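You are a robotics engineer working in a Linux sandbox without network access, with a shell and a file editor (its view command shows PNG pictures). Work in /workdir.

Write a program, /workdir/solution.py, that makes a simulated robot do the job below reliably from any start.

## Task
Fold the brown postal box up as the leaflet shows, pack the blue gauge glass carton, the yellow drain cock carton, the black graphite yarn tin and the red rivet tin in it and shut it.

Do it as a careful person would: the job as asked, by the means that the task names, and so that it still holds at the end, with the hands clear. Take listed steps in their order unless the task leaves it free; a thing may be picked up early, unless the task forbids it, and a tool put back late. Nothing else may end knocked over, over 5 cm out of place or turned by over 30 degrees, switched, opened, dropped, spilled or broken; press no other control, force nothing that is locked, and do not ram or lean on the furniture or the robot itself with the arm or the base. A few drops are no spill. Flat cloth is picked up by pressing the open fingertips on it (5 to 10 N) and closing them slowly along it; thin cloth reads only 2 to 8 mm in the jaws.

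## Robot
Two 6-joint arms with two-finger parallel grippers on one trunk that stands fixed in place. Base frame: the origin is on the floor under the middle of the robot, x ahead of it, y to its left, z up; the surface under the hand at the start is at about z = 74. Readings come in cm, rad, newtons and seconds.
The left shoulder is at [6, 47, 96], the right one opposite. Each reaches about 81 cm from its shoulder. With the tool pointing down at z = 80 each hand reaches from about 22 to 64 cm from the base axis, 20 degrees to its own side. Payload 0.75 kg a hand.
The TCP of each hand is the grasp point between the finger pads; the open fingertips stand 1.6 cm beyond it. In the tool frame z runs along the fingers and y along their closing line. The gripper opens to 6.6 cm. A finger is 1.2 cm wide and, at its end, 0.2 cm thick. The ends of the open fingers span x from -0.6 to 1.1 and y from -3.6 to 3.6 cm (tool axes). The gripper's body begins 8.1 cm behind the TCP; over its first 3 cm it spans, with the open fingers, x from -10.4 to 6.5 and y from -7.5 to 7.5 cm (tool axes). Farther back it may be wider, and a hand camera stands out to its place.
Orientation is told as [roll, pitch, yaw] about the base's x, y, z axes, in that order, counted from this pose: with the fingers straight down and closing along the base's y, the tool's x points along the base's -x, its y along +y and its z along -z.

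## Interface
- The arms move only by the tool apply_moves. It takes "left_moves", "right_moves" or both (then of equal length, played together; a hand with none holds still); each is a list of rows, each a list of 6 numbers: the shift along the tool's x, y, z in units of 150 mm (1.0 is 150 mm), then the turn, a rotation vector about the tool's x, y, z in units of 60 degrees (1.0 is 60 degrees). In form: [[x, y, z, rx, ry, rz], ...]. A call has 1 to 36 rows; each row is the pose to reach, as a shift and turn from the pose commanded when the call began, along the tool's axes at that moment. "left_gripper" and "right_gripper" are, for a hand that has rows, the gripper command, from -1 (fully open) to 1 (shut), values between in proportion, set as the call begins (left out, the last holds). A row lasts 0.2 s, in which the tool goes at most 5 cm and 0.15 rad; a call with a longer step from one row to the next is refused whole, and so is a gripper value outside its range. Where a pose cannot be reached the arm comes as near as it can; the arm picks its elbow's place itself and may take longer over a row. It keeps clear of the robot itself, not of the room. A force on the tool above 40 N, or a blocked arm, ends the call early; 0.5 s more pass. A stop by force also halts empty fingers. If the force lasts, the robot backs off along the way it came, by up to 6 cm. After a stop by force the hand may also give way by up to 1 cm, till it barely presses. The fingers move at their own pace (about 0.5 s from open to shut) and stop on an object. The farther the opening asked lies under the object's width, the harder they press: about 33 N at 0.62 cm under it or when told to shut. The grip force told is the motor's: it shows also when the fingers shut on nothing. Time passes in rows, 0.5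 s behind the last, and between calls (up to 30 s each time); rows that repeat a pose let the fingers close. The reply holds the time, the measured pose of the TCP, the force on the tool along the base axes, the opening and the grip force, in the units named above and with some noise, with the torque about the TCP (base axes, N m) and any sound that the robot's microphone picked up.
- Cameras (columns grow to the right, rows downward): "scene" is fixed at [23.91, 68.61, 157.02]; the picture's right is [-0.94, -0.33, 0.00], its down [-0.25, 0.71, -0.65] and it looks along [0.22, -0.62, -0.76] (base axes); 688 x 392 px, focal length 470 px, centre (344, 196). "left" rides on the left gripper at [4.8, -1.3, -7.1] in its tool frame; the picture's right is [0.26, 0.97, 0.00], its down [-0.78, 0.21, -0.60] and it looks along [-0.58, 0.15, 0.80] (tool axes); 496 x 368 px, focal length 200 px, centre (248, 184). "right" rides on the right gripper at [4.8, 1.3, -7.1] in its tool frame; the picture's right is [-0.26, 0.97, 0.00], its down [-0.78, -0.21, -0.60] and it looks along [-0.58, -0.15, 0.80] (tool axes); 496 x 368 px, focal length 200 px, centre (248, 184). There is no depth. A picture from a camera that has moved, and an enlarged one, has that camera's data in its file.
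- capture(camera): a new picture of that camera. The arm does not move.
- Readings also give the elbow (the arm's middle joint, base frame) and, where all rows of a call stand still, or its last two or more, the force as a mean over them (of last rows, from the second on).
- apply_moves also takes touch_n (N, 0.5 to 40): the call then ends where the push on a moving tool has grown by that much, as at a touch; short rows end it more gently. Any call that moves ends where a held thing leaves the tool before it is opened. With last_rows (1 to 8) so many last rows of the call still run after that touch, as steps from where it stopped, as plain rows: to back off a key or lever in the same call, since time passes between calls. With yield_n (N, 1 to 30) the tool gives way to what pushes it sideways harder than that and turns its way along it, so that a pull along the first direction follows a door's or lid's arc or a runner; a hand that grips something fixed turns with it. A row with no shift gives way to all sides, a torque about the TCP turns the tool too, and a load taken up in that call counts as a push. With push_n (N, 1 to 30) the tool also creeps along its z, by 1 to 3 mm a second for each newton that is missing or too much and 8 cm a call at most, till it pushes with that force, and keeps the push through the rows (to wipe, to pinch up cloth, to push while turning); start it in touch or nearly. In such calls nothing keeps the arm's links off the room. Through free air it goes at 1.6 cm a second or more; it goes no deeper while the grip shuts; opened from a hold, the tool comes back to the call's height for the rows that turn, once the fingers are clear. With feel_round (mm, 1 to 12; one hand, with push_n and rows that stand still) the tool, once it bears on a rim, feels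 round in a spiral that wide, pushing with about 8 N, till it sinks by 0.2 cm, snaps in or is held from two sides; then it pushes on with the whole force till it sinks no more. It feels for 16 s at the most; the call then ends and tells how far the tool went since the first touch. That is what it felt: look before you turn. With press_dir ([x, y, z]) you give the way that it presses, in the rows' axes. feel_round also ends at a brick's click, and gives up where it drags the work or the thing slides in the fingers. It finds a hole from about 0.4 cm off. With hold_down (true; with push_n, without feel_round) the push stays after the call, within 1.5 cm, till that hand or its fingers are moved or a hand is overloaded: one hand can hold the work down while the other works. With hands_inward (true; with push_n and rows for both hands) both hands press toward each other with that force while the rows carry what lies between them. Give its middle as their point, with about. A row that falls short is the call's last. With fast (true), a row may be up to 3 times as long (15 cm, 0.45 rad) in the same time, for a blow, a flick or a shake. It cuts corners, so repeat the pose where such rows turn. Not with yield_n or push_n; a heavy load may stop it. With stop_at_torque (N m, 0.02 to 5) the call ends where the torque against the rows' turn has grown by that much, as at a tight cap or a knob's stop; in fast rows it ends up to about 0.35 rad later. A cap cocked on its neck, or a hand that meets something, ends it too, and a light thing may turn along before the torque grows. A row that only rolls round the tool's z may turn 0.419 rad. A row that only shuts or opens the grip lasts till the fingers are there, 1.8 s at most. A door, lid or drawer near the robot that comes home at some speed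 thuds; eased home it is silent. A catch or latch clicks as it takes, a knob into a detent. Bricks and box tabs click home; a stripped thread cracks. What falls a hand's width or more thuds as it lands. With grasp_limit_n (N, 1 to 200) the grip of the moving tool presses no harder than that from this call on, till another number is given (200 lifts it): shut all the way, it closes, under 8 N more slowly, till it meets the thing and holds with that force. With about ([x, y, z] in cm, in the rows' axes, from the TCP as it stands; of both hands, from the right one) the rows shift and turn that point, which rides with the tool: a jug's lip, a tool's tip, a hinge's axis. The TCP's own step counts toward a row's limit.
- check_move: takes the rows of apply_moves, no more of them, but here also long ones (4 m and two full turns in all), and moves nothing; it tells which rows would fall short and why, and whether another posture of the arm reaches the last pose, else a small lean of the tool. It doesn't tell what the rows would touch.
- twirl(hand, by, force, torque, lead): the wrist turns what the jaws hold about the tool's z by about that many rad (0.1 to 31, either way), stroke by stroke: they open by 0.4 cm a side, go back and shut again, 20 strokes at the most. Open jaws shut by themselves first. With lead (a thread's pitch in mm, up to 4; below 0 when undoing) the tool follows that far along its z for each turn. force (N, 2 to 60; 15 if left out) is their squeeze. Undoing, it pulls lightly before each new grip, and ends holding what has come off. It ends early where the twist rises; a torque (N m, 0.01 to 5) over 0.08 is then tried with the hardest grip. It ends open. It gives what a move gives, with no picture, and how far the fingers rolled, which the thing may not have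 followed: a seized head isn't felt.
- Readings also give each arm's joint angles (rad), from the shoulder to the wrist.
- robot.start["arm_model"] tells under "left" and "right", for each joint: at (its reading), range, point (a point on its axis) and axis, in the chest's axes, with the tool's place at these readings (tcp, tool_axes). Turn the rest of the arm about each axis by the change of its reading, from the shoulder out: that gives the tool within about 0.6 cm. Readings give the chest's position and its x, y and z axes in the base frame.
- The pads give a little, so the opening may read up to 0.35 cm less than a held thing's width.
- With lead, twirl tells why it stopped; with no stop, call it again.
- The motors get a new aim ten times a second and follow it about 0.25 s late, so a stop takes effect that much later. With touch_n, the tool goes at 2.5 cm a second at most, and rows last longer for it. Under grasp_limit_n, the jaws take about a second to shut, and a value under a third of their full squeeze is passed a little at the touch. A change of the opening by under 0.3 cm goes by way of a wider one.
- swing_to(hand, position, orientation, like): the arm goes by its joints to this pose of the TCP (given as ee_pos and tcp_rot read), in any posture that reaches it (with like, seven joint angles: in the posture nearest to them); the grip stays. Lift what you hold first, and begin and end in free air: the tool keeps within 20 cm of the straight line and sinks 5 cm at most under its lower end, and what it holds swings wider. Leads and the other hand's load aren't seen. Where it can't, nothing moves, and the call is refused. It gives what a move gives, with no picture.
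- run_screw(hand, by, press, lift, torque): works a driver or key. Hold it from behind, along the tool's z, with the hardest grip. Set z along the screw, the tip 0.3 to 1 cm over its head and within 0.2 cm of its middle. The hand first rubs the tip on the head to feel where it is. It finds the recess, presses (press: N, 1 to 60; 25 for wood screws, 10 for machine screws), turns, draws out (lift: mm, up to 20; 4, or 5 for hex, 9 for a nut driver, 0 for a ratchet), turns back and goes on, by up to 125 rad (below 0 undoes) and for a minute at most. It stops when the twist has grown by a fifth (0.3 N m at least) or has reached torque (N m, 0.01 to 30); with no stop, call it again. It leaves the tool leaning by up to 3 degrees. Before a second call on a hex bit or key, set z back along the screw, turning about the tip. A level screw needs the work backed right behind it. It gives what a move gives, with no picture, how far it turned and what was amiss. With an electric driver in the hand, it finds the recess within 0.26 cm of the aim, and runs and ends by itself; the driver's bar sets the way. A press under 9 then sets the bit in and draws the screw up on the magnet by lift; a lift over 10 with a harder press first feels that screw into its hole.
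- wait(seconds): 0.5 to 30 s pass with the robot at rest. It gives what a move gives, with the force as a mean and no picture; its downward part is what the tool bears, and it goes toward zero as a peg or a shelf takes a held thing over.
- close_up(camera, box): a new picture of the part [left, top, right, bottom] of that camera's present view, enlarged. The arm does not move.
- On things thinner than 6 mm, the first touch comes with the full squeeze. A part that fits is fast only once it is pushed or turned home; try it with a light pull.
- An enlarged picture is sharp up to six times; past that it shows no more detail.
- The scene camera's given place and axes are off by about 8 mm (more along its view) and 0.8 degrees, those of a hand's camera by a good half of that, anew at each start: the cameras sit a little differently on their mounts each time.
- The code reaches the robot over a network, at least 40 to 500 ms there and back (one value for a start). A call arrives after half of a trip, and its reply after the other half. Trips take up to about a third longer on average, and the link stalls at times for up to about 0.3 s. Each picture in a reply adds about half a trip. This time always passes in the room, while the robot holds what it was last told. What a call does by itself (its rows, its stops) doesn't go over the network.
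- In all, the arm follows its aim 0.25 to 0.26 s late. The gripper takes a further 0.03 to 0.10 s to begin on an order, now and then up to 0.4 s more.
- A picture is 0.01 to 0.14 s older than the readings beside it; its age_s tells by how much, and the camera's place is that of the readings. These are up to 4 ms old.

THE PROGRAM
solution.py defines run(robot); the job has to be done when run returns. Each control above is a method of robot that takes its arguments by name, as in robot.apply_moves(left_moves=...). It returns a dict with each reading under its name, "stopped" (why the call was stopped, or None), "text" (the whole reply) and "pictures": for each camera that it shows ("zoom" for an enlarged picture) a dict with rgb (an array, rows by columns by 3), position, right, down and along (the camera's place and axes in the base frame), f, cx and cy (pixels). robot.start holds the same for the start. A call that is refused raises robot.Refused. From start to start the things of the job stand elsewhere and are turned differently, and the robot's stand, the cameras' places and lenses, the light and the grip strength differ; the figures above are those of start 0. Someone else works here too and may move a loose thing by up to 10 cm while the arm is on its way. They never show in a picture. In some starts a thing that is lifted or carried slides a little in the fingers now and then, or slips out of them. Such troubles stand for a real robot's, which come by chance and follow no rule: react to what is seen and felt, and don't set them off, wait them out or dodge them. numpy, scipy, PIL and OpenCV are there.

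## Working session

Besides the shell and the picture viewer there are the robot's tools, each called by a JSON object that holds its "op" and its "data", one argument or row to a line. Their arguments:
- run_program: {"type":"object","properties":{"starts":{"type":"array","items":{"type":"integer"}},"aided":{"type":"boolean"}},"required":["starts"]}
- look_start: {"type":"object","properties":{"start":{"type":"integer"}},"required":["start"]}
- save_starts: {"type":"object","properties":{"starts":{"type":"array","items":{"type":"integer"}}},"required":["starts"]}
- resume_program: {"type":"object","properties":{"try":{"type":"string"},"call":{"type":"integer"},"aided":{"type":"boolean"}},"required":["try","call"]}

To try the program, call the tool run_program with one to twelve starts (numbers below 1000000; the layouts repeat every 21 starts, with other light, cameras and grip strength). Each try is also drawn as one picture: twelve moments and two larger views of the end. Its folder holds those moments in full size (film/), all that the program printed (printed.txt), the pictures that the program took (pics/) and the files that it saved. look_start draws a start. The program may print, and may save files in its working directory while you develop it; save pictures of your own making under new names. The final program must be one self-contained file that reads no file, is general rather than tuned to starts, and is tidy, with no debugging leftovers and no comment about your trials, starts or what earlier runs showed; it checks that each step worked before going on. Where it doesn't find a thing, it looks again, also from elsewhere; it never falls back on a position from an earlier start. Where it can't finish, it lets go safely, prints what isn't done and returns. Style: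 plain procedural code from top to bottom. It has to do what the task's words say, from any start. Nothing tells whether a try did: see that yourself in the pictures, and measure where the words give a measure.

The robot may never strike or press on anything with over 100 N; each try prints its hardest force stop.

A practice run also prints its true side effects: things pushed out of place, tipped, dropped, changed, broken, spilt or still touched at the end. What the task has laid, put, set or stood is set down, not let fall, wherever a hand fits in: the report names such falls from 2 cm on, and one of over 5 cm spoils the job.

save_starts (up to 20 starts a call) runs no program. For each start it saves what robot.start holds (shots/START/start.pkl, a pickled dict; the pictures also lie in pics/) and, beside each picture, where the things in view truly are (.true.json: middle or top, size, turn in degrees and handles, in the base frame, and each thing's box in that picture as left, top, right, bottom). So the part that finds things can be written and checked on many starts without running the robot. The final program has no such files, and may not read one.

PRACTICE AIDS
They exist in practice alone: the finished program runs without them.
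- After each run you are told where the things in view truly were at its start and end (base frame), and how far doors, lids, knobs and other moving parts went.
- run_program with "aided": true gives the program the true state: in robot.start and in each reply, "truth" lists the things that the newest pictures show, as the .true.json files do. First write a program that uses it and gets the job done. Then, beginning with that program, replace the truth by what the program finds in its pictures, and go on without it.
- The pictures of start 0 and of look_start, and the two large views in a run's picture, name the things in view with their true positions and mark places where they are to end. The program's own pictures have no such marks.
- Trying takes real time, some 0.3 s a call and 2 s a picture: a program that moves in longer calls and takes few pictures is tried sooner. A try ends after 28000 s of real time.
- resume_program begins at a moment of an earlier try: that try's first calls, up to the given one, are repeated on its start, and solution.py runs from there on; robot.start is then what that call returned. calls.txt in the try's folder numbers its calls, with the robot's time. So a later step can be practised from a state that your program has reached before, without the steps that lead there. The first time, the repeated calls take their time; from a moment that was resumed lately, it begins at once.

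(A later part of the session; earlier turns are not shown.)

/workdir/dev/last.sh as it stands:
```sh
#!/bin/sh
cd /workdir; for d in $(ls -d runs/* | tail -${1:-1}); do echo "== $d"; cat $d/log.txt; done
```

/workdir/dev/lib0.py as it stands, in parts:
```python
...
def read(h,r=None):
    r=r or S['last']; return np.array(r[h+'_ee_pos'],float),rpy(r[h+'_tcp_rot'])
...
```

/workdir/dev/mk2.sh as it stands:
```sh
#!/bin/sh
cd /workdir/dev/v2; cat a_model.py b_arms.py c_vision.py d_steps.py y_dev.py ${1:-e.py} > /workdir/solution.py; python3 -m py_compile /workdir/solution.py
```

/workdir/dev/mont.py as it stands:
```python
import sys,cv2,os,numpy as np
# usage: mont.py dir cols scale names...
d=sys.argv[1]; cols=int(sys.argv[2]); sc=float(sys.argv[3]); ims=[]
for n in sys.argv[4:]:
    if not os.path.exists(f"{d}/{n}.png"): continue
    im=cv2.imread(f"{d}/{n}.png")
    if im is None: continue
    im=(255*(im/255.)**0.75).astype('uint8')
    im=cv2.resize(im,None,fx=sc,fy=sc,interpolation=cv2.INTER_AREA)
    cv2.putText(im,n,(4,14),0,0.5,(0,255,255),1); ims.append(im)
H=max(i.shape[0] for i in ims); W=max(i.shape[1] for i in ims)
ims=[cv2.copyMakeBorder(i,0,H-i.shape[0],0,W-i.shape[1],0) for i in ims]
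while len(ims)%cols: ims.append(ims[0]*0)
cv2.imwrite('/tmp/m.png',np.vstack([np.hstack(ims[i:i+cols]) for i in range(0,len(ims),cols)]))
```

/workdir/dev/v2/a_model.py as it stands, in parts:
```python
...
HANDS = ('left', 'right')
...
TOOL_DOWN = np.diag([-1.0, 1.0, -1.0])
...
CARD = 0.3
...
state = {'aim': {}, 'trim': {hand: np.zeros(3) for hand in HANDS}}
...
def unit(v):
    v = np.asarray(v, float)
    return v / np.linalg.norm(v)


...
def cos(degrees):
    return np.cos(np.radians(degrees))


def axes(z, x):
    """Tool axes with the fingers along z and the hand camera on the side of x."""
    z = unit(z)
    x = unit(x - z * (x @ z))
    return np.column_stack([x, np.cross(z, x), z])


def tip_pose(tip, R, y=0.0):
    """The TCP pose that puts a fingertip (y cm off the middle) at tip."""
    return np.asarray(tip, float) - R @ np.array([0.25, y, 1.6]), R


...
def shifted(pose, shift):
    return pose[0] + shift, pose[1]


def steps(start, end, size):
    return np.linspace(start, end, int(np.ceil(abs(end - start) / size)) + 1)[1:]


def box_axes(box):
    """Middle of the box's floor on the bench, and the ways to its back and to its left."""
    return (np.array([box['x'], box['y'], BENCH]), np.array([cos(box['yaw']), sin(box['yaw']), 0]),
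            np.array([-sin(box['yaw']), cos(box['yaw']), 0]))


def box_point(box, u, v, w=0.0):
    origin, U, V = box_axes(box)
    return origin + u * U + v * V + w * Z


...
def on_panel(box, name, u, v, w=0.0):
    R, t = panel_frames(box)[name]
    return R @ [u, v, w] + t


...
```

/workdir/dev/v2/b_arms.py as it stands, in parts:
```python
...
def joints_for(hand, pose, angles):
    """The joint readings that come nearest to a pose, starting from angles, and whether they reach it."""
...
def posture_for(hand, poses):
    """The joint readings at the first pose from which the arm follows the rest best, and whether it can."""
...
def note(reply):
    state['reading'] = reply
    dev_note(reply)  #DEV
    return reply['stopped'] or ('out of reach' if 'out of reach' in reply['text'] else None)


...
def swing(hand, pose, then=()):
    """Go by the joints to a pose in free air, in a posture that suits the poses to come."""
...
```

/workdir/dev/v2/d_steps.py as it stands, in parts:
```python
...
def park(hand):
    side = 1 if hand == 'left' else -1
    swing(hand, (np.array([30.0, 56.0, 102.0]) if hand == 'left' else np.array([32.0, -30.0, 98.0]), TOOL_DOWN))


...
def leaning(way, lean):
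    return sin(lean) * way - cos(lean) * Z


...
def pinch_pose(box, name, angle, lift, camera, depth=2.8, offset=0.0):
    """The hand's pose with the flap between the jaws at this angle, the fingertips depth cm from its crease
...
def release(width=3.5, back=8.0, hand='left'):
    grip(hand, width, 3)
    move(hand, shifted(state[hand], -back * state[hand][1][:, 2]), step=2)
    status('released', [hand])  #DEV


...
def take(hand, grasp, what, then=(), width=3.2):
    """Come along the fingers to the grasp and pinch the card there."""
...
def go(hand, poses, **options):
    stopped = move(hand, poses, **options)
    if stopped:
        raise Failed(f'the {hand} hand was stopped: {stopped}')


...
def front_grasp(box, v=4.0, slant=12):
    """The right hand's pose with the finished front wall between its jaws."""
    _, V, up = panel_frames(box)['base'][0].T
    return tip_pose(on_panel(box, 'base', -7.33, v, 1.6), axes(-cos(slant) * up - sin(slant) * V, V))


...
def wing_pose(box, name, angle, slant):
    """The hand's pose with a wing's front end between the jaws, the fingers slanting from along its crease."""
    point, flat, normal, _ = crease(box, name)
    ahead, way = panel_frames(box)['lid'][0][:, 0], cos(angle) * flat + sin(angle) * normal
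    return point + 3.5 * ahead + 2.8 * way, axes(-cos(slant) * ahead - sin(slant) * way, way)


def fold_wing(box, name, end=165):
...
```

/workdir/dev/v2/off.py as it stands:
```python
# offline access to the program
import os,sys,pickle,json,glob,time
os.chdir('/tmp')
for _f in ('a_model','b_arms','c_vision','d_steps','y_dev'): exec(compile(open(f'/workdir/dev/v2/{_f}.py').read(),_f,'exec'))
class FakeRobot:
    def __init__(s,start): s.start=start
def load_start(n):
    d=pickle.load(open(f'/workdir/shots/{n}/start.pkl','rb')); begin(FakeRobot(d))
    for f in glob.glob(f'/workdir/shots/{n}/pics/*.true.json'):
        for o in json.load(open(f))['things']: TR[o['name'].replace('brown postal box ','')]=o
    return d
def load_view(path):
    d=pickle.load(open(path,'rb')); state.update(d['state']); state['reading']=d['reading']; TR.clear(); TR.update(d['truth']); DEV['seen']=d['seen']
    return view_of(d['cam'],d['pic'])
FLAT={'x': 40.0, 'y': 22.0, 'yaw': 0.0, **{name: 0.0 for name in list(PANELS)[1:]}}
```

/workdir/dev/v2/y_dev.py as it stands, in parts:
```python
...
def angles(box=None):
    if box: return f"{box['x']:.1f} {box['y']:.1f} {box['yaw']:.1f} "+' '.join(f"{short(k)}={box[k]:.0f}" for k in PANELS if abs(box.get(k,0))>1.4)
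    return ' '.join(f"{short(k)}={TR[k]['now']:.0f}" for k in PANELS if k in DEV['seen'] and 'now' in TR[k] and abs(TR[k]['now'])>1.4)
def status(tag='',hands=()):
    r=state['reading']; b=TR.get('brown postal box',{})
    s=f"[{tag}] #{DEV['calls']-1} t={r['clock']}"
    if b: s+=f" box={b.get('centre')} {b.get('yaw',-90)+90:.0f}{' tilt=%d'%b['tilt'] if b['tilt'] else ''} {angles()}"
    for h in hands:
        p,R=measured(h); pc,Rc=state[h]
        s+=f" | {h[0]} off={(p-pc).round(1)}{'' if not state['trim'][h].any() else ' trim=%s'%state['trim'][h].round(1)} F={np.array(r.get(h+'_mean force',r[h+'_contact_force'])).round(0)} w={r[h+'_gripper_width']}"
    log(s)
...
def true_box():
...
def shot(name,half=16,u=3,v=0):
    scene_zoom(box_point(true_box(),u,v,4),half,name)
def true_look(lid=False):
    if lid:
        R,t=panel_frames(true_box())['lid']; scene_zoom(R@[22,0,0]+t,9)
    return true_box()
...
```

```bash
sh /workdir/dev/last.sh | grep -v around | cut -c1-230 | tail -n +6; cd /workdir; rm -f /tmp/m.png; python3 dev/mont.py runs/075* 3 0.6 under upright end
```

```text
[astride -7.1 25] #175 t=386.9 box=[38.7, 16.2, 76.4] 96 tilt=16 ls=90 rs=89 lbe=91 rbe=92 fw=90 wt=87 iw=73 | l off=[ 0.1  1.3 -1.6] F=[  1.   6. -16.] w=0.25 | r off=[-0.2  0.7  0.9] trim=[-0.5  0.3 -0.2] F=[ -7. -17.  11.] w=2.
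  !! short left [ 0.26  1.39 -1.52] 3deg goal [28.35 16.64 82.3 ] #176
[astride -7.3 25] #176 t=388.8 box=[38.8, 16.4, 76.4] 96 tilt=17 ls=90 rs=89 lbe=91 rbe=92 fw=90 wt=70 iw=110 | l off=[ 0.3  1.4 -1.5] F=[  1.   7. -14.] w=0.17 | r off=[0.  0.4 0.6] trim=[-0.5  0.3 -0.2] F=[4. 7. 5.] w=0.97
[astride -7.2 12] #177 t=391.3 box=[38.8, 16.1, 75.4] 94 tilt=8 ls=90 rs=89 lbe=91 rbe=92 fw=90 wt=70 iw=110 | l off=[ 0.3  0.3 -0.7] F=[ 6. -3. -2.] w=0.16 | r off=[-0.1  0.1  0.3] trim=[-0.5  0.3 -0.2] F=[2. 2. 0.] w=0.8
[seated] #178 t=394.0 box=[38.9, 16.4, 75.4] 94 tilt=10 ls=90 rs=89 lbe=91 rbe=92 fw=90 wt=80 iw=100 | l off=[ 0.4  0.5 -0.8] F=[ 5. -1. -2.] w=0.17 | r off=[-0.1  0.4 -0.1] trim=[-0.5  0.3 -0.2] F=[ 2.  6. 11.] w=0.87
  text ['heard: click, click']
[seated] #179 t=396.1 box=[38.9, 16.5, 75.4] 95 tilt=9 ls=90 rs=89 lbe=91 rbe=92 fw=90 wt=80 iw=100 | l off=[ 0.4  0.5 -0.8] F=[ 4.  0. -2.] w=0.17 | r off=[-0.   0.4 -0.2] trim=[-0.5  0.3 -0.2] F=[ 1.  5. 14.] w=0.88
  !! short right [-0.47 -0.68 -3.21] 0deg goal [33.32  7.96 85.6 ] #181
[released] #185 t=405.7 box=[38.5, 15.4, 74.1] 91 ls=90 rs=89 lbe=82 rbe=92 fw=90 wt=80 iw=99 | l off=[-0.  -0.  -0.7] F=[ 6. -7. -5.] w=3.53
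[pressed] #190 t=415.9 box=[38.8, 16.2, 74.1] 91 ls=90 rs=89 lbe=82 rbe=92 fw=91 wt=80 iw=98 | r off=[ 0.3  0.8 -0.1] trim=[0.  0.1 0.1] F=[-0. -1. 17.] w=0.01
  !! short right [-0.1  -0.2  -2.82] 0deg goal [37.6   7.76 89.86] #191
[held] #195 t=425.1 box=[38.8, 16.0, 75.5] 91 tilt=10 ls=90 rs=89 lbe=82 rbe=92 fw=90 wt=82 iw=98 bw=-2 | r off=[-0.   0.1  0. ] F=[ -7. -14.   4.] w=0.82
[tilted] #196 t=426.5 box=[38.8, 15.5, 76.6] 91 tilt=19 ls=90 rs=89 lbe=82 rbe=92 fw=90 wt=82 iw=98 bw=-2 | r off=[-0.  -0.1 -0. ] F=[ 9. 19. -6.] w=0.82
[under] #198 t=430.5 box=[38.8, 15.5, 76.6] 91 tilt=19 ls=90 rs=89 lbe=82 fw=90 wt=82 iw=98 | l off=[ 0.  -0.  -0.2] F=[ 6.  3. -8.] w=0.0 | r off=[-0.  -0.2 -0. ] F=[ 7. 14. -5.] w=0.82
[rising] #201 t=434.8 box=[39.5, 15.5, 76.1] 90 tilt=14 ls=89 rfe=90 lbe=86 fw=90 wt=83 iw=98 bw=49 lid=11 | l off=[0.2 0.2 0. ] F=[2. 3. 4.] w=0.0 | r off=[ 0.6 -0.4 -0. ] F=[ -8. -18.   3.] w=0.81
[upright] #202 t=437.8 box=[39.5, 15.4, 75.5] 90 tilt=10 ls=89 rfe=90 lbe=90 rbe=92 fw=90 wt=83 iw=98 bw=91 lid=7 | l off=[0.1 0.4 0. ] F=[-7.  6.  7.] w=0.0 | r off=[ 0.6 -0.4 -0.1] F=[ -7. -17.   4.] w=0.82
[back] #204 t=441.3 box=[39.3, 15.6, 75.7] 90 tilt=12 ls=89 rs=89 lbe=90 rbe=92 fw=90 wt=83 iw=98 bw=39 | l off=[-0.3 -0.2 -0.5] F=[-0. -1. -6.] w=0.0 | r off=[ 0.3 -0.3 -0.1] F=[ -6. -12.   3.] w=0.81
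[look] #206 t=443.2 box=[39.3, 15.6, 75.7] 90 tilt=12 ls=89 rs=89 lfe=90 lbe=90 rbe=92 fw=90 wt=83 iw=98 bw=39
```

View /tmp/m.png

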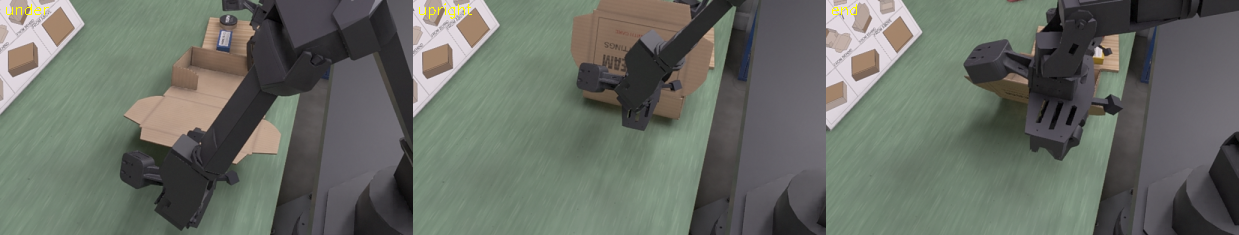

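```bash
cd /workdir/dev/v2; cat > /tmp/t.py <<'E'
exec(open('/workdir/dev/v2/off.py').read())
load_view('/workdir/runs/075_start10/end.pkl')
box=true_box(); print(angles(box), box.get('tilt'))
for tilt in (0,12):
  b={**box,'tilt':tilt}
  for name in ('left lid wing','right lid wing'):
    path=[wing_pose(b,name,a,np.interp(a,[20,100],[0,25])) for a in np.r_[0,steps(0,165,15)]]
    q,ok=posture_for('left',path); print(tilt,name,ok,q, path[0][0])
    for p in path[::3]:
        q,ok=joints_for('left',p,q); print('   ',ok,q)
print(state['arms']['left']['range'])
E
python3 /tmp/t.py
```

```text
39.3 15.8 90.0 ls=89 rs=89 lfe=90 rfe=90 lbe=90 rbe=92 fw=90 wt=83 iw=98 bw=39 12
0 left lid wing True [-0.23  0.14  0.    2.64  1.1   0.99 -1.18] [26.78 36.14 84.42]
    True [-0.23  0.14  0.    2.64  1.1   0.99 -1.18]
    True [-0.11 -0.03  0.    2.68  1.16  0.87 -0.25]
    True [ 0.13 -0.09  0.    2.51  0.74  0.77  1.13]
    True [0.06 0.18 0.   2.25 0.63 1.1  1.86]
0 right lid wing True [-0.1   0.64  0.    1.65  0.97  1.18  2.48] [51.82 36.14 84.42]
    True [-0.1   0.64  0.    1.65  0.97  1.18  2.48]
    True [-0.04  0.6   0.    1.59  0.83  1.23  1.84]
    True [0.07 0.42 0.   1.75 0.61 0.99 1.28]
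    True [0.05 0.26 0.   2.11 1.   0.61 0.16]
12 left lid wing True [ 0.05 -0.23  0.    2.59  0.87  0.93 -0.55] [26.78 33.35 90.05]
    True [ 0.05 -0.23  0.    2.59  0.87  0.93 -0.55]
    True [ 0.22 -0.33  0.    2.57  0.78  0.79  0.49]
    True [ 0.42 -0.22  0.    2.34  0.34  0.89  1.77]
    True [0.27 0.04 0.   2.13 0.44 1.2  2.3 ]
12 right lid wing True [0.03 0.47 0.   1.61 0.75 1.14 2.8 ] [51.82 33.35 90.05]
    True [0.03 0.47 0.   1.61 0.75 1.14 2.8 ]
    True [0.09 0.47 0.   1.52 0.62 1.24 2.17]
    True [0.23 0.34 0.   1.62 0.32 1.1  1.65]
    True [0.24 0.14 0.   1.99 0.43 0.63 0.81]
[[-3.05  3.05]
 [-1.82  1.22]
 [ 0.    0.  ]
 [ 0.03  3.11]
 [-3.05  3.05]
 [-1.83  2.2 ]
 [-3.05  3.05]]
```

```bash
cd /workdir/dev/v2; cat > e.py <<'E'
RESUME='/workdir/runs/075_start10'
def body():
    box=true_box()
    fold_wing(box,'left lid wing')
    box=true_look(True)
    fold_wing(box,'right lid wing')
    shot('end',26,10)
E
sh ../mk2.sh
```

```text
(no output)
```

{"op": "resume_program", "data": {
  "try": "075_start10",
  "call": 207,
  "aided": true
}}

```text
start 10: the program ran to its end; ended at 502 s after 26 calls; force stops 0; side effects: post box front is still touched; post box inner is still touched; picture: runs/076_start10/film.png
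truly, at the start (base frame, cm): brown postal box middle [42.6, 28.2, 74.1], turned -63.0 degrees; blue gauge glass carton middle [43.2, -1.3, 76.0], turned -82.0 degrees; brown postal box inside top [42.8, 28.2, 74.3], turned -63.0 degrees; yellow drain cock carton middle [31.6, -2.5, 76.0], turned -82.0 degrees; black graphite yarn tin middle [44.5, -10.4, 75.9], turned -82.0 degrees; red rivet tin middle [32.9, -11.6, 75.9], turned -82.0 degrees; order board middle [37.6, -5.9, 74.5], turned -82.0 degrees; brown postal box front wall middle [33.6, 23.6, 74.1], turned to -0.0 degrees (shut 90.0, open 0.0); brown postal box wall top middle [31.2, 22.3, 74.1], turned to -0.0 degrees (shut 90.0, open 0.0); brown postal box inner wall middle [28.8, 21.1, 74.1], turned to -0.0 degrees (shut 90.0, open 0.0); brown postal box right front ear middle [39.2, 12.3, 74.1], turned to -0.0 degrees (shut 90.0, open 0.0); brown postal box right side middle [48.3, 17.0, 74.1], turned to 0.0 degrees (shut 90.0, open 0.0); brown postal box left front ear middle [27.8, 34.7, 74.1], turned to -0.0 degrees (shut 90.0, open 0.0); brown postal box left side middle [36.9, 39.4, 74.1], turned to 0.0 degrees (shut 90.0, open 0.0); brown postal box back wall middle [51.6, 32.7, 74.1], turned to -0.0 degrees (shut 90.0, open 0.0); brown postal box right back ear middle [57.2, 21.5, 74.1], turned to 0.0 degrees (shut 90.0, open 0.0)
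truly, at the end (base frame, cm): brown postal box middle [39.2, 15.8, 75.8], turned 0.0 degrees; blue gauge glass carton middle [43.2, -1.3, 76.0], turned -82.0 degrees; brown postal box inside top [39.2, 15.9, 76.0], turned 0.0 degrees; yellow drain cock carton middle [31.6, -2.5, 76.0], turned -82.0 degrees; black graphite yarn tin middle [44.5, -10.4, 75.9], turned -82.0 degrees; red rivet tin middle [32.9, -11.6, 75.9], turned -82.0 degrees; brown postal box left front ear middle [31.9, 8.2, 76.7], turned to 89.6 degrees (shut 90.0, open 0.0); brown postal box inner wall middle [39.1, 8.4, 76.9], turned to 98.5 degrees (shut 90.0, open 0.0); brown postal box front wall middle [39.1, 7.8, 76.7], turned to 89.6 degrees (shut 90.0, open 0.0); brown postal box wall top middle [39.1, 7.7, 79.1], turned to 82.0 degrees (shut 90.0, open 0.0); brown postal box left side middle [29.0, 15.4, 78.0], turned to 89.0 degrees (shut 90.0, open 0.0); brown postal box right front ear middle [46.4, 8.1, 76.9], turned to 89.6 degrees (shut 90.0, open 0.0); brown postal box right lid wing middle [49.1, 30.3, 87.7], turned to 83.5 degrees (shut 90.0, open 0.0); brown postal box lid flap middle [39.1, 38.1, 92.2], turned to -17.3 degrees (shut 90.0, open 0.0); order board middle [37.6, -5.9, 74.5], turned -82.0 degrees; brown postal box left back ear middle [31.7, 22.5, 79.5], turned to 90.4 degrees (shut 90.0, open 0.0)
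truly, parts that move: brown postal box front wall turns from 90 (shut) to 0 (open) degrees: -0 at the start, -0 to 90.6 on the way, 89.6 at the end; brown postal box wall top turns from 90 (shut) to 0 (open) degrees: -0 at the start, -0 to 97.6 on the way, 82 at the end; brown postal box inner wall turns from 90 (shut) to 0 (open) degrees: -0 at the start, -0 to 110.4 on the way, 98.5 at the end; brown postal box right front ear turns from 90 (shut) to 0 (open) degrees: -0 at the start, -0 to 89.6 on the way, 89.6 at the end; brown postal box right side turns from 90 (shut) to 0 (open) degrees: 0 at the start, 0 to 90 on the way, 88.8 at the end; brown postal box left front ear turns from 90 (shut) to 0 (open) degrees: -0 at the start, -0 to 89.6 on the way, 89.6 at the end; brown postal box left side turns from 90 (shut) to 0 (open) degrees: 0 at the start, 0 to 91.2 on the way, 89 at the end; brown postal box back wall turns from 90 (shut) to 0 (open) degrees: -0 at the start, -1.9 to 90.6 on the way, 40.5 at the end
```

```bash
sh /workdir/dev/last.sh | grep -v around | cut -c1-260; cd /workdir; rm -f /tmp/m.png; python3 dev/mont.py runs/076* 3 0.6 lwing rwing end
```

```text
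== runs/076_start10
resumed 443.2 443.8
[pinched] #208 t=450.2 box=[39.2, 15.7, 75.7] 90 tilt=12 ls=89 rs=89 lbe=90 fw=90 wt=83 iw=98 bw=39 | l off=[ 0. -0. -0.] F=[0. 1. 3.] w=0.16 | r off=[ 0.3 -0.2 -0.1] F=[-3. -8.  3.] w=0.81
[half] #210 t=456.4 box=[39.1, 15.8, 75.6] 90 tilt=11 ls=89 rs=89 rfe=90 lbe=90 fw=90 wt=82 iw=98 lid=6 llw=88 | l off=[ 0.  -0.3  0.1] F=[-8.  1. -0.] w=0.16 | r off=[ 0.1 -0.  -0.1] F=[-2. -6.  2.] w=0.82
[left lid wing 165] #212 t=462.5 box=[39.2, 15.7, 75.7] 92 tilt=11 ls=89 lfe=90 lbe=90 fw=90 wt=82 iw=98 bw=40 lid=-9 llw=148 tf=-34 | l off=[-0.3  0.2 -0.2] F=[-8.  3.  1.] w=0.4 | r off=[ 0.5 -0.2 -0. ] F=[-1. -6.  4.] w=0.81
[released] #216 t=471.9 box=[39.2, 15.7, 75.6] 90 tilt=11 ls=89 rs=89 lfe=90 lbe=90 fw=90 wt=82 iw=98 llw=84 tf=-16 | l off=[-0.1 -0.1  0. ] F=[ 1. -1. -7.] w=3.48
[rest] #217 t=471.9 box=[39.2, 15.7, 75.6] 90 tilt=11 ls=89 rs=89 lfe=90 rfe=90 lbe=90 fw=90 wt=82 iw=98 llw=84 tf=-16
[pinched] #221 t=479.5 box=[39.2, 15.8, 75.6] 90 tilt=11 ls=89 lfe=90 rfe=90 lbe=90 fw=90 wt=82 iw=98 tf=-16 | l off=[-0.2  0.1 -0.3] F=[-5.  0.  3.] w=0.18 | r off=[ 0.3 -0.1 -0.1] F=[-1. -3.  3.] w=0.81
[half] #223 t=485.7 box=[38.9, 15.9, 75.6] 90 tilt=11 ls=89 lfe=90 rfe=90 rbe=92 fw=90 wt=82 iw=99 lid=6 rlw=88 tf=-16 | l off=[-0.1 -0.5  0. ] F=[10. -4. -1.] w=0.19 | r off=[-0.   0.1 -0.1] F=[-1. -1.  3.] w=0.82
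  !! short left [ 0.35  0.77 -0.07] 5deg goal [46.22 33.15 90.08] #224
[right lid wing 165] #225 t=491.9 box=[39.2, 15.8, 76.1] 88 tilt=13 ls=89 lfe=90 lbe=90 rbe=92 fw=90 wt=82 iw=99 lid=-6 rlw=147 tf=-36 | l off=[ 0.3  0.8 -0.1] F=[10. -0. -2.] w=0.46 | r off=[0.1 0.1 0. ] F=[-2. -2.  5.] w=0.81
[released] #229 t=501.4 box=[39.2, 15.8, 75.8] 90 tilt=11 ls=89 rs=89 lfe=90 lbe=90 fw=90 wt=82 iw=98 lid=-2 rlw=84 tf=-17 | l off=[-0.2  0.  -0.3] F=[ 2. -0. -6.] w=3.48
[rest] #230 t=501.4 box=[39.2, 15.8, 75.8] 90 tilt=11 ls=89 lfe=90 rfe=90 lbe=90 fw=90 wt=82 iw=98 lid=-2 rlw=84 tf=-17
```

View /tmp/m.png

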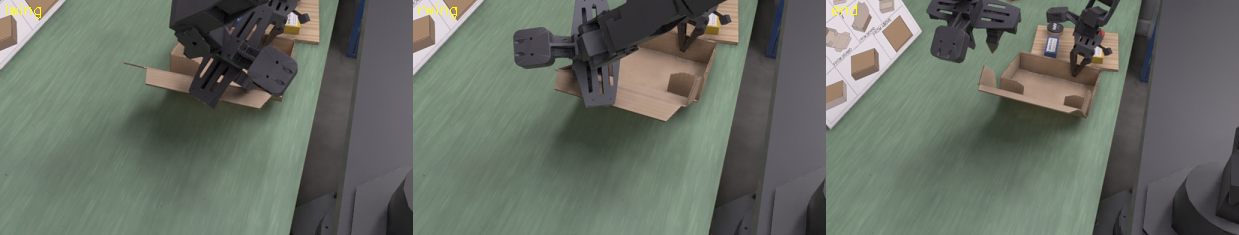

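```bash
cd /workdir/dev/v2; cat >> d_steps.py <<'E'


def fold_tuck(box, end=122):
    """Pinch the tuck flap and fold it over, lowering the lid meanwhile to keep clear of the right hand."""
    V, start = box_axes(box)[2], box['tuck flap']

    def pinch(angle, back_wall):
        return pinch_pose({**box, 'back wall': back_wall, 'lid': -4}, 'tuck flap', angle, 0, V, depth=1.8)

    path = [pinch(a, np.interp(a, [50, end], [box['back wall'], 24])) for a in steps(start, end, 7)]
    take('left', pinch_pose(box, 'tuck flap', start, 0, V, depth=1.8), 'tuck flap', path, width=6.0)
    status('pinched', HANDS)  #DEV
    go('left', path, hold=3)
    true_look(True); status('tuck', HANDS)  #DEV
    shot('tuck', 20, 14)  #DEV
    go('left', [pinch(a, np.interp(a, [85, end], [box['back wall'], 24])) for a in steps(end, 85, 7)], hold=1)
    release(5, 7)
    true_look(True); status('rest')  #DEV


def cradle(box, back_wall, lid, low=1.4, far=4.6):
    """The left hand's pose and opening with one fingertip on the lid and the other behind the back wall."""
    V = box_axes(box)[2]
    bent = {**box, 'back wall': back_wall, 'lid': lid}
    upper = on_panel(bent, 'lid', 12.47 + far, 0, -CARD / 2)
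    across = upper - on_panel(bent, 'back wall', 12.47 - low, 0, -CARD / 2)
    fingers = np.cross(V, unit(across))
    fingers *= -np.sign(fingers @ (box_axes(box)[1] + Z))
    if fingers[2] > -cos(58):
        fingers = leaning(-box_axes(box)[1], 58)
    R = axes(fingers, V)
    return tip_pose(upper, R, np.sign(R[:, 1] @ across) * 2.4)


def nudge_pose(box, u, w, lean=48, v=2.0):
    """The right hand's pose with its shut fingertips at (u, w), coming from the front."""
    _, U, V = box_axes(box)
    return tip_pose(box_point(box, u, v, w), axes(leaning(U, lean), V))


def shut_lid(box):
    _, U, V = box_axes(box)
    stop = nudge_pose(box, -8.0, 2.5)
    swing('right', shifted(stop, -4 * U + 6 * Z))
    go('right', [shifted(stop, -2 * U), stop], step=1.5, width=0, hold=1)
    status('stop', ['right'])  #DEV

    def behind(radius, angle):
        R = axes(leaning(-U, 58), V)
        return tip_pose(on_panel({**box, 'back wall': angle, 'lid': 0}, 'lid', 7.66 + radius, 0, -0.3), R, 2.4 * np.sign(R[2, 1]))

    start = box['back wall']
    under = behind(18, start - 12)
    swing('left', shifted(under, 9 * U + 3 * Z), [under, cradle(box, 90, 40), cradle(box, 90, 90)])
    go('left', [shifted(under, 4 * U), under], step=2.5, width=4.6)
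    go('left', [behind(r, a) for r, a in ((17, start + 6), (15, 58), (12.5, 72), (10.5, 84))], step=1.5, hold=1)
    status('risen', HANDS)  #DEV
    shot('risen', 20, 8)  #DEV
    for lid in (15, 30, 40, 50, 60, 68):
        go('left', cradle(box, 92, lid), step=0.8, hold=1)
        true_look(True); status(f'lid {lid}', HANDS)  #DEV
    shot('down', 16, 0)  #DEV
E
cat > e.py <<'E'
RESUME='/workdir/runs/076_start10'
def body():
    box=true_look(True)
    fold_tuck(box)
    box=true_look(True)
    swing('left',(np.array([24.,62,104]),TOOL_DOWN))
    go('right', front_grasp({**box,'tilt':2}), hold=1)
    release(3,9,'right')
    park('right')
    box=true_look(True); status('free')
    shot('free',22,8)
    shut_lid(box)
E
sh ../mk2.sh; tail -2 /workdir/runs/076_start10/calls.txt
```

```text
232 501.7 s close_up
233 502.0 s close_up
```

{"op": "resume_program", "data": {
  "try": "076_start10",
  "call": 232,
  "aided": true
}}

```text
start 10: the program ran to its end; ended at 557 s after 38 calls; force stops 0; side effects: post box front is still touched; post box back is still touched; post box lid is still touched; picture: runs/077_start10/film.png
truly, at the start (base frame, cm): brown postal box middle [42.6, 28.2, 74.1], turned -63.0 degrees; blue gauge glass carton middle [43.2, -1.3, 76.0], turned -82.0 degrees; brown postal box inside top [42.8, 28.2, 74.3], turned -63.0 degrees; yellow drain cock carton middle [31.6, -2.5, 76.0], turned -82.0 degrees; black graphite yarn tin middle [44.5, -10.4, 75.9], turned -82.0 degrees; red rivet tin middle [32.9, -11.6, 75.9], turned -82.0 degrees; order board middle [37.6, -5.9, 74.5], turned -82.0 degrees; brown postal box front wall middle [33.6, 23.6, 74.1], turned to -0.0 degrees (shut 90.0, open 0.0);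 brown postal box wall top middle [31.2, 22.3, 74.1], turned to -0.0 degrees (shut 90.0, open 0.0); brown postal box inner wall middle [28.8, 21.1, 74.1], turned to -0.0 degrees (shut 90.0, open 0.0); brown postal box right front ear middle [39.2, 12.3, 74.1], turned to -0.0 degrees (shut 90.0, open 0.0); brown postal box right side middle [48.3, 17.0, 74.1], turned to 0.0 degrees (shut 90.0, open 0.0); brown postal box left front ear middle [27.8, 34.7, 74.1], turned to -0.0 degrees (shut 90.0, open 0.0); brown postal box left side middle [36.9, 39.4, 74.1], turned to 0.0 degrees (shut 90.0, open 0.0); brown postal box back wall middle [51.6, 32.7, 74.1], turned to -0.0 degrees (shut 90.0, open 0.0); brown postal box right back ear middle [57.2, 21.5, 74.1], turned to 0.0 degrees (shut 90.0, open 0.0)
truly, at the end (base frame, cm): brown postal box middle [39.6, 15.0, 74.1], turned -2.0 degrees; blue gauge glass carton middle [43.2, -1.3, 76.0], turned -82.0 degrees; yellow drain cock carton middle [31.6, -2.5, 76.0], turned -82.0 degrees; red rivet tin middle [32.9, -11.6, 75.9], turned -82.0 degrees; brown postal box front wall middle [39.3, 7.3, 76.6], turned to 89.5 degrees (shut 90.0, open 0.0); brown postal box inner wall middle [39.3, 8.0, 76.7], turned to 97.4 degrees (shut 90.0, open 0.0); brown postal box wall top middle [39.3, 7.6, 79.0], turned to 81.6 degrees (shut 90.0, open 0.0); brown postal box back wall middle [40.0, 22.6, 76.6], turned to 90.6 degrees (shut 90.0, open 0.0); brown postal box lid flap middle [39.3, 7.7, 82.3], turned to 63.7 degrees (shut 90.0, open 0.0); brown postal box lid middle [39.7, 15.8, 81.3], turned to 69.9 degrees (shut 90.0, open 0.0); brown postal box left front ear middle [32.1, 8.0, 76.6], turned to 89.6 degrees (shut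 90.0, open 0.0); brown postal box left back ear middle [32.4, 22.5, 76.6], turned to 91.6 degrees (shut 90.0, open 0.0); brown postal box left lid wing middle [29.9, 15.4, 79.7], turned to 87.0 degrees (shut 90.0, open 0.0); brown postal box right lid wing middle [49.4, 14.5, 79.7], turned to 87.0 degrees (shut 90.0, open 0.0); order board middle [37.6, -5.9, 74.5], turned -82.0 degrees; brown postal box left side middle [29.4, 15.4, 76.6], turned to 88.9 degrees (shut 90.0, open 0.0)
truly, parts that move: brown postal box front wall turns from 90 (shut) to 0 (open) degrees: -0 at the start, -0 to 90 on the way, 89.5 at the end; brown postal box wall top turns from 90 (shut) to 0 (open) degrees: -0 at the start, -0 to 82.9 on the way, 81.6 at the end; brown postal box inner wall turns from 90 (shut) to 0 (open) degrees: -0 at the start, -0 to 98.9 on the way, 97.4 at the end; brown postal box right front ear turns from 90 (shut) to 0 (open) degrees: -0 at the start, -0 to 89.6 on the way, 89.6 at the end; brown postal box right side turns from 90 (shut) to 0 (open) degrees: 0 at the start, 0 to 88.9 on the way, 88.8 at the end; brown postal box left front ear turns from 90 (shut) to 0 (open) degrees: -0 at the start, -0 to 89.6 on the way, 89.6 at the end; brown postal box left side turns from 90 (shut) to 0 (open) degrees: 0 at the start, 0 to 89.1 on the way, 88.9 at the end; brown postal box back wall turns from 90 (shut) to 0 (open) degrees: -0 at the start, -0 to 90.6 on the way, 90.6 at the end
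```

```bash
sh /workdir/dev/last.sh | grep -v around | cut -c1-260; cd /workdir; rm -f /tmp/m.png; python3 dev/mont.py runs/077* 2 0.7 tuck free risen down
```

```text
== runs/077_start10
resumed 501.4 501.7
[pinched] #233 t=509.4 box=[39.2, 15.8, 75.7] 90 tilt=11 ls=89 lfe=90 rfe=90 fw=90 wt=82 iw=98 llw=84 rlw=84 tf=-16 | l off=[-0.   0.1 -0.2] F=[3. 2. 3.] w=0.16 | r off=[ 0.2  0.  -0. ] F=[-0. -1.  3.] w=0.81
[tuck] #235 t=516.4 box=[39.0, 15.8, 75.4] 90 tilt=9 ls=89 lfe=90 rfe=90 fw=90 wt=82 iw=99 llw=84 rlw=84 tf=119 | l off=[-0.1  0.3 -0.1] F=[-7.  8.  4.] w=0.16 | r off=[ 0.1  0.  -0.1] F=[-0. -1.  3.] w=0.86
[released] #239 t=522.4 box=[39.1, 15.8, 75.5] 90 tilt=10 ls=89 lfe=90 rfe=90 fw=90 wt=82 iw=98 llw=84 rlw=84 tf=64 | l off=[-0.2  0.1 -0.2] F=[-8.  8. -1.] w=4.99
[rest] #240 t=522.4 box=[39.1, 15.8, 75.5] 90 tilt=10 ls=89 lfe=90 rfe=90 lbe=90 fw=90 wt=82 iw=98 llw=84 tf=64
  !! IK right [35.01  8.47 77.38] [ 1.14  1.22  0.    0.47 -0.22  1.35  1.16]
  !! IK right [35.01  8.47 77.38] [ 1.14  1.23  0.    0.46 -0.23  1.36  1.16]
  text ['right hand out of reach, approached as far as the arm can: row 1 (row 1: joint 2 at its end (1 is at the shoulder); short by 0.4 cm and 0.0 rad)']
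[released] #245 t=529.9 box=[39.3, 15.2, 74.1] 89 ls=89 rs=89 lfe=90 rfe=90 lbe=90 rbe=92 fw=90 wt=82 iw=97 bw=34 | r off=[0.1 0.3 0.5] F=[ 8. 17. -3.] w=3.05
[free] #247 t=532.4 box=[39.3, 15.2, 74.1] 89 lfe=90 fw=90 wt=82 iw=97 llw=84 tf=64
[stop] #250 t=537.9 box=[39.3, 15.2, 74.1] 89 ls=89 rs=89 lfe=90 rfe=90 lbe=90 rbe=92 fw=90 wt=82 iw=97 | r off=[0.1 0.  0. ] F=[-7. -9.  5.] w=0.01
[risen] #253 t=545.7 box=[39.4, 15.1, 74.1] 88 lfe=90 rfe=90 lbe=90 rbe=92 fw=90 wt=82 iw=97 bw=80 lid=4 llw=84 | l off=[-0.   0.3 -0.1] F=[-4.  2.  5.] w=4.59 | r off=[0.2 0.1 0. ] F=[-5. -6.  4.] w=0.01
[lid 15] #256 t=547.8 box=[39.5, 15.1, 74.1] 88 lfe=90 rbe=92 fw=90 wt=82 iw=97 bw=91 lid=12 llw=84 rlw=84 | l off=[0.1 0.5 0. ] F=[-6.  5.  7.] w=4.61 | r off=[0.3 0.1 0. ] F=[-4. -6.  4.] w=0.01
[lid 30] #258 t=549.5 box=[39.6, 15.0, 74.1] 88 lfe=90 rbe=92 fw=90 wt=82 iw=97 bw=91 lid=27 llw=84 rlw=84 | l off=[ 0.3  0.5 -0. ] F=[-7.  5.  8.] w=4.63 | r off=[ 0.4 -0.  -0. ] F=[-1. -2.  2.] w=0.01
[lid 40] #260 t=551.0 box=[39.6, 15.0, 74.1] 88 lfe=90 rbe=92 fw=90 wt=82 iw=97 bw=91 lid=38 llw=84 rlw=84 | l off=[0.3 0.5 0. ] F=[-7.  6.  9.] w=4.68 | r off=[ 0.4 -0.  -0.1] F=[ 1. -2.  3.] w=0.01
[lid 50] #262 t=552.7 box=[39.6, 15.0, 74.1] 88 lfe=90 rbe=92 fw=90 wt=82 iw=97 bw=91 lid=50 llw=86 rlw=86 tf=64 | l off=[ 0.4  0.5 -0.1] F=[-1.  5. -6.] w=4.6 | r off=[ 0.4 -0.  -0.1] F=[-1. -2.  2.] w=0.01
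[lid 60] #264 t=554.5 box=[39.6, 15.0, 74.1] 88 lfe=90 rbe=92 fw=90 wt=82 iw=97 bw=91 lid=60 llw=87 rlw=87 tf=64 | l off=[0.4 0.5 0. ] F=[-0.  4. -3.] w=4.59 | r off=[ 0.4 -0.1 -0.1] F=[-1. -2.  2.] w=0.01
[lid 68] #266 t=555.9 box=[39.6, 15.0, 74.1] 88 lfe=90 rbe=92 fw=90 wt=82 iw=97 bw=91 lid=70 llw=87 rlw=87 tf=64 | l off=[0.4 0.5 0.1] F=[-0.  5. -3.] w=4.6 | r off=[ 0.4 -0.1 -0.1] F=[ 0. -2.  2.] w=0.01
```

View /tmp/m.png

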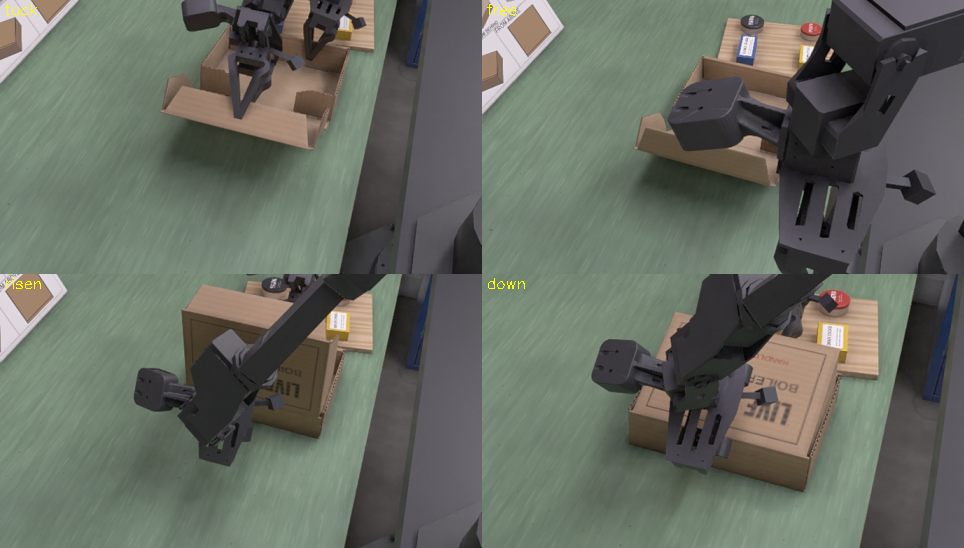

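```bash
cd /workdir/dev/v2; cat >> d_steps.py <<'E'


def tuck_in(box, start):
    _, U, V = box_axes(box)

    def on_tuck(lid, angle, far):
        tip = on_panel({**box, 'back wall': 90, 'lid': lid, 'tuck flap': angle}, 'tuck flap', 26.72 + far, 2, -0.25)
        return tip_pose(tip, state['right'][1])

    first = on_tuck(69, start, 2.8)
    go('right', [shifted(state['right'], -2.5 * U), shifted(first, -2.5 * U + 0.5 * Z)], step=1.5, hold=1)
    status('before', HANDS)  #DEV
    go('right', [on_tuck(69, angle, 2.8) for angle in steps(start - 10, 106, 10)], step=0.5, hold=1)
    true_look(True); status('pushed', HANDS)  #DEV
    shot('pushed', 16, 0)  #DEV
    go('right', on_tuck(79, 106, 1.9), step=0.5, other=cradle(box, 91, 79), hold=1)
    true_look(True); status('entered', HANDS)  #DEV
    go('right', shifted(state['right'], -3 * U + 2 * Z), other=cradle(box, 91, 84), step=1.5, hold=1)
    true_look(True); status('84', HANDS)  #DEV
    go('left', cradle(box, 91, 92), step=0.5, hold=3)
    true_look(True); status('92', HANDS)  #DEV
    go('left', shifted(state['left'], 3 * U + 10 * Z), step=1.5)
    swing('left', (np.array([22.0, 30.0, 108.0]), TOOL_DOWN))
    true_look(True); status('off', HANDS)  #DEV
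    shot('off', 16, 0)  #DEV
    note(state['robot'].wait(seconds=20))
    true_look(True); status('waited', HANDS)  #DEV
E
cat > e.py <<'E'
RESUME='/workdir/runs/077_start10'
def body():
    box=true_box()
    tuck_in(box,64)
E
sh ../mk2.sh; tail -2 /workdir/runs/077_start10/calls.txt
```

```text
269 556.1 s close_up
270 556.5 s close_up
```

{"op": "resume_program", "data": {
  "try": "077_start10",
  "call": 269,
  "aided": true
}}

```text
start 10: the program ran to its end; ended at 595 s after 16 calls; force stops 0; side effects: none; picture: runs/078_start10/film.png
truly, at the start (base frame, cm): brown postal box middle [42.6, 28.2, 74.1], turned -63.0 degrees; blue gauge glass carton middle [43.2, -1.3, 76.0], turned -82.0 degrees; brown postal box inside top [42.8, 28.2, 74.3], turned -63.0 degrees; yellow drain cock carton middle [31.6, -2.5, 76.0], turned -82.0 degrees; black graphite yarn tin middle [44.5, -10.4, 75.9], turned -82.0 degrees; red rivet tin middle [32.9, -11.6, 75.9], turned -82.0 degrees; order board middle [37.6, -5.9, 74.5], turned -82.0 degrees; brown postal box front wall middle [33.6, 23.6, 74.1], turned to -0.0 degrees (shut 90.0, open 0.0); brown postal box wall top middle [31.2, 22.3, 74.1], turned to -0.0 degrees (shut 90.0, open 0.0); brown postal box inner wall middle [28.8, 21.1, 74.1], turned to -0.0 degrees (shut 90.0, open 0.0); brown postal box right front ear middle [39.2, 12.3, 74.1], turned to -0.0 degrees (shut 90.0, open 0.0); brown postal box right side middle [48.3, 17.0, 74.1], turned to 0.0 degrees (shut 90.0, open 0.0); brown postal box left front ear middle [27.8, 34.7, 74.1], turned to -0.0 degrees (shut 90.0, open 0.0); brown postal box left side middle [36.9, 39.4, 74.1], turned to 0.0 degrees (shut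 90.0, open 0.0); brown postal box back wall middle [51.6, 32.7, 74.1], turned to -0.0 degrees (shut 90.0, open 0.0); brown postal box right back ear middle [57.2, 21.5, 74.1], turned to 0.0 degrees (shut 90.0, open 0.0)
truly, at the end (base frame, cm): brown postal box middle [39.8, 14.5, 74.1], turned -2.0 degrees; blue gauge glass carton middle [43.2, -1.3, 76.0], turned -82.0 degrees; brown postal box inside top [39.8, 14.7, 74.3], turned -2.0 degrees; yellow drain cock carton middle [31.6, -2.5, 76.0], turned -82.0 degrees; black graphite yarn tin middle [44.5, -10.4, 75.9], turned -82.0 degrees; red rivet tin middle [32.9, -11.6, 75.9], turned -82.0 degrees; brown postal box wall top middle [39.4, 7.2, 79.0], turned to 81.7 degrees (shut 90.0, open 0.0); brown postal box front wall middle [39.4, 6.8, 76.6], turned to 89.5 degrees (shut 90.0, open 0.0); brown postal box inner wall middle [39.5, 7.5, 76.7], turned to 97.4 degrees (shut 90.0, open 0.0); brown postal box lid flap middle [39.5, 7.9, 76.7], turned to 88.0 degrees (shut 90.0, open 0.0); brown postal box left front ear middle [32.2, 7.5, 76.6], turned to 89.6 degrees (shut 90.0, open 0.0); brown postal box right front ear middle [46.7, 6.9, 76.6], turned to 89.6 degrees (shut 90.0, open 0.0); brown postal box lid middle [39.8, 15.1, 78.8], turned to 92.1 degrees (shut 90.0, open 0.0); order board middle [37.6, -5.9, 74.5], turned -82.0 degrees; brown postal box left lid wing middle [30.0, 15.2, 77.0], turned to 87.7 degrees (shut 90.0, open 0.0); brown postal box left side middle [29.6, 14.9, 76.6], turned to 89.3 degrees (shut 90.0, open 0.0)
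truly, parts that move: brown postal box front wall turns from 90 (shut) to 0 (open) degrees: -0 at the start, -0 to 89.6 on the way, 89.5 at the end; brown postal box wall top turns from 90 (shut) to 0 (open) degrees: -0 at the start, -0 to 82.2 on the way, 81.7 at the end; brown postal box inner wall turns from 90 (shut) to 0 (open) degrees: -0 at the start, -0 to 98.9 on the way, 97.4 at the end; brown postal box right front ear turns from 90 (shut) to 0 (open) degrees: -0 at the start, -0 to 89.6 on the way, 89.6 at the end; brown postal box right side turns from 90 (shut) to 0 (open) degrees: 0 at the start, 0 to 88.8 on the way, 88.8 at the end; brown postal box left front ear turns from 90 (shut) to 0 (open) degrees: -0 at the start, -0 to 89.6 on the way, 89.6 at the end; brown postal box left side turns from 90 (shut) to 0 (open) degrees: 0 at the start, 0 to 89.3 on the way, 89.3 at the end; brown postal box back wall turns from 90 (shut) to 0 (open) degrees: -0 at the start, -0 to 90.6 on the way, 89.1 at the end
```

```bash
sh /workdir/dev/last.sh | grep -v around | cut -c1-260; cd /workdir; rm -f /tmp/m.png; python3 dev/mont.py runs/078* 2 0.7 pushed off
```

```text
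== runs/078_start10
resumed 555.9 556.1
[before] #266 t=558.6 box=[39.5, 14.6, 74.1] 88 lfe=90 lbe=92 rbe=92 fw=90 wt=82 iw=97 bw=91 lid=69 rlw=87 tf=64 | l off=[0.3 0.1 0.1] F=[ 2.  1. -3.] w=4.56 | r off=[-0.  -0.1 -0.5] F=[ 4.  6. -9.] w=0.0
[pushed] #268 t=561.8 box=[39.8, 14.8, 74.1] 89 lfe=90 lbe=92 rbe=92 fw=90 wt=82 iw=97 bw=89 lid=71 llw=87 tf=106 | l off=[0.4 0.2 0.2] F=[ 3.  2. -4.] w=4.62 | r off=[ 0.4 -0.2 -0.1] F=[ -8. -14.   6.] w=0.0
[entered] #271 t=564.3 box=[40.0, 14.8, 74.1] 88 lfe=90 lbe=92 rbe=92 fw=90 wt=82 iw=97 bw=90 lid=75 llw=87 tf=104 | l off=[0.3 0.2 0.5] F=[-8.  6.  4.] w=4.62 | r off=[ 0.5 -0.3  0. ] F=[ 2. -1.  5.] w=0.0
[84] #273 t=566.2 box=[39.9, 14.3, 74.1] 88 lfe=90 lbe=91 rbe=92 fw=89 wt=82 iw=97 bw=90 lid=78 rlw=87 tf=96 | l off=[ 0.3 -0.1  0.8] F=[-9.  7.  7.] w=4.62 | r off=[ 0.1 -0.1 -0.2] F=[ 8. 12. -8.] w=0.0
[92] #275 t=568.3 box=[39.9, 14.3, 74.1] 88 lfe=90 lbe=93 rbe=93 fw=90 wt=82 iw=97 bw=90 lid=91 rlw=88 tf=89 | l off=[ 0.3 -0.2  0.4] F=[-6.  4.  9.] w=4.62 | r off=[ 0.1 -0.1 -0.1] F=[ 8. 10. -7.] w=0.0
[off] #278 t=572.8 box=[39.8, 14.5, 74.1] 88 ls=89 lfe=90 rfe=90 fw=90 wt=82 iw=97 lid=92 llw=88 tf=88 | l off=[0. 0. 0.] F=[ 5. -6.  4.] w=4.59 | r off=[ 0.  -0.1 -0. ] F=[ 6.  8. -6.] w=0.0
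[waited] #281 t=594.2 box=[39.8, 14.5, 74.1] 88 ls=89 lfe=90 rfe=90 fw=90 wt=82 iw=97 lid=92 llw=88 tf=88 | l off=[-0.1  0.2 -0.1] F=[ 3. -2.  1.] w=4.59 | r off=[ 0.1 -0.1  0.3] F=[ 4.  5. -5.] w=0.0
```

View /tmp/m.png

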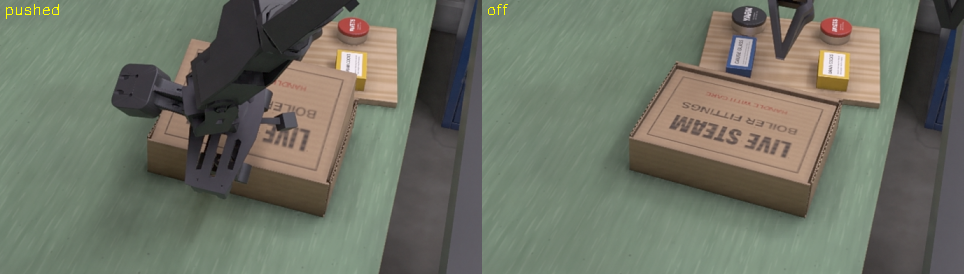

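```bash
cd /workdir; python3 - <<'E'
import cv2,numpy as np
ims=[cv2.imread(f'shots/{n}/pics/000_right.png') for n in (0,3,7,10,14,17)]
m=np.vstack([np.hstack(ims[:3]),np.hstack(ims[3:])]); cv2.imwrite('/tmp/m.png',m)
E
```

```text
(no output)
```

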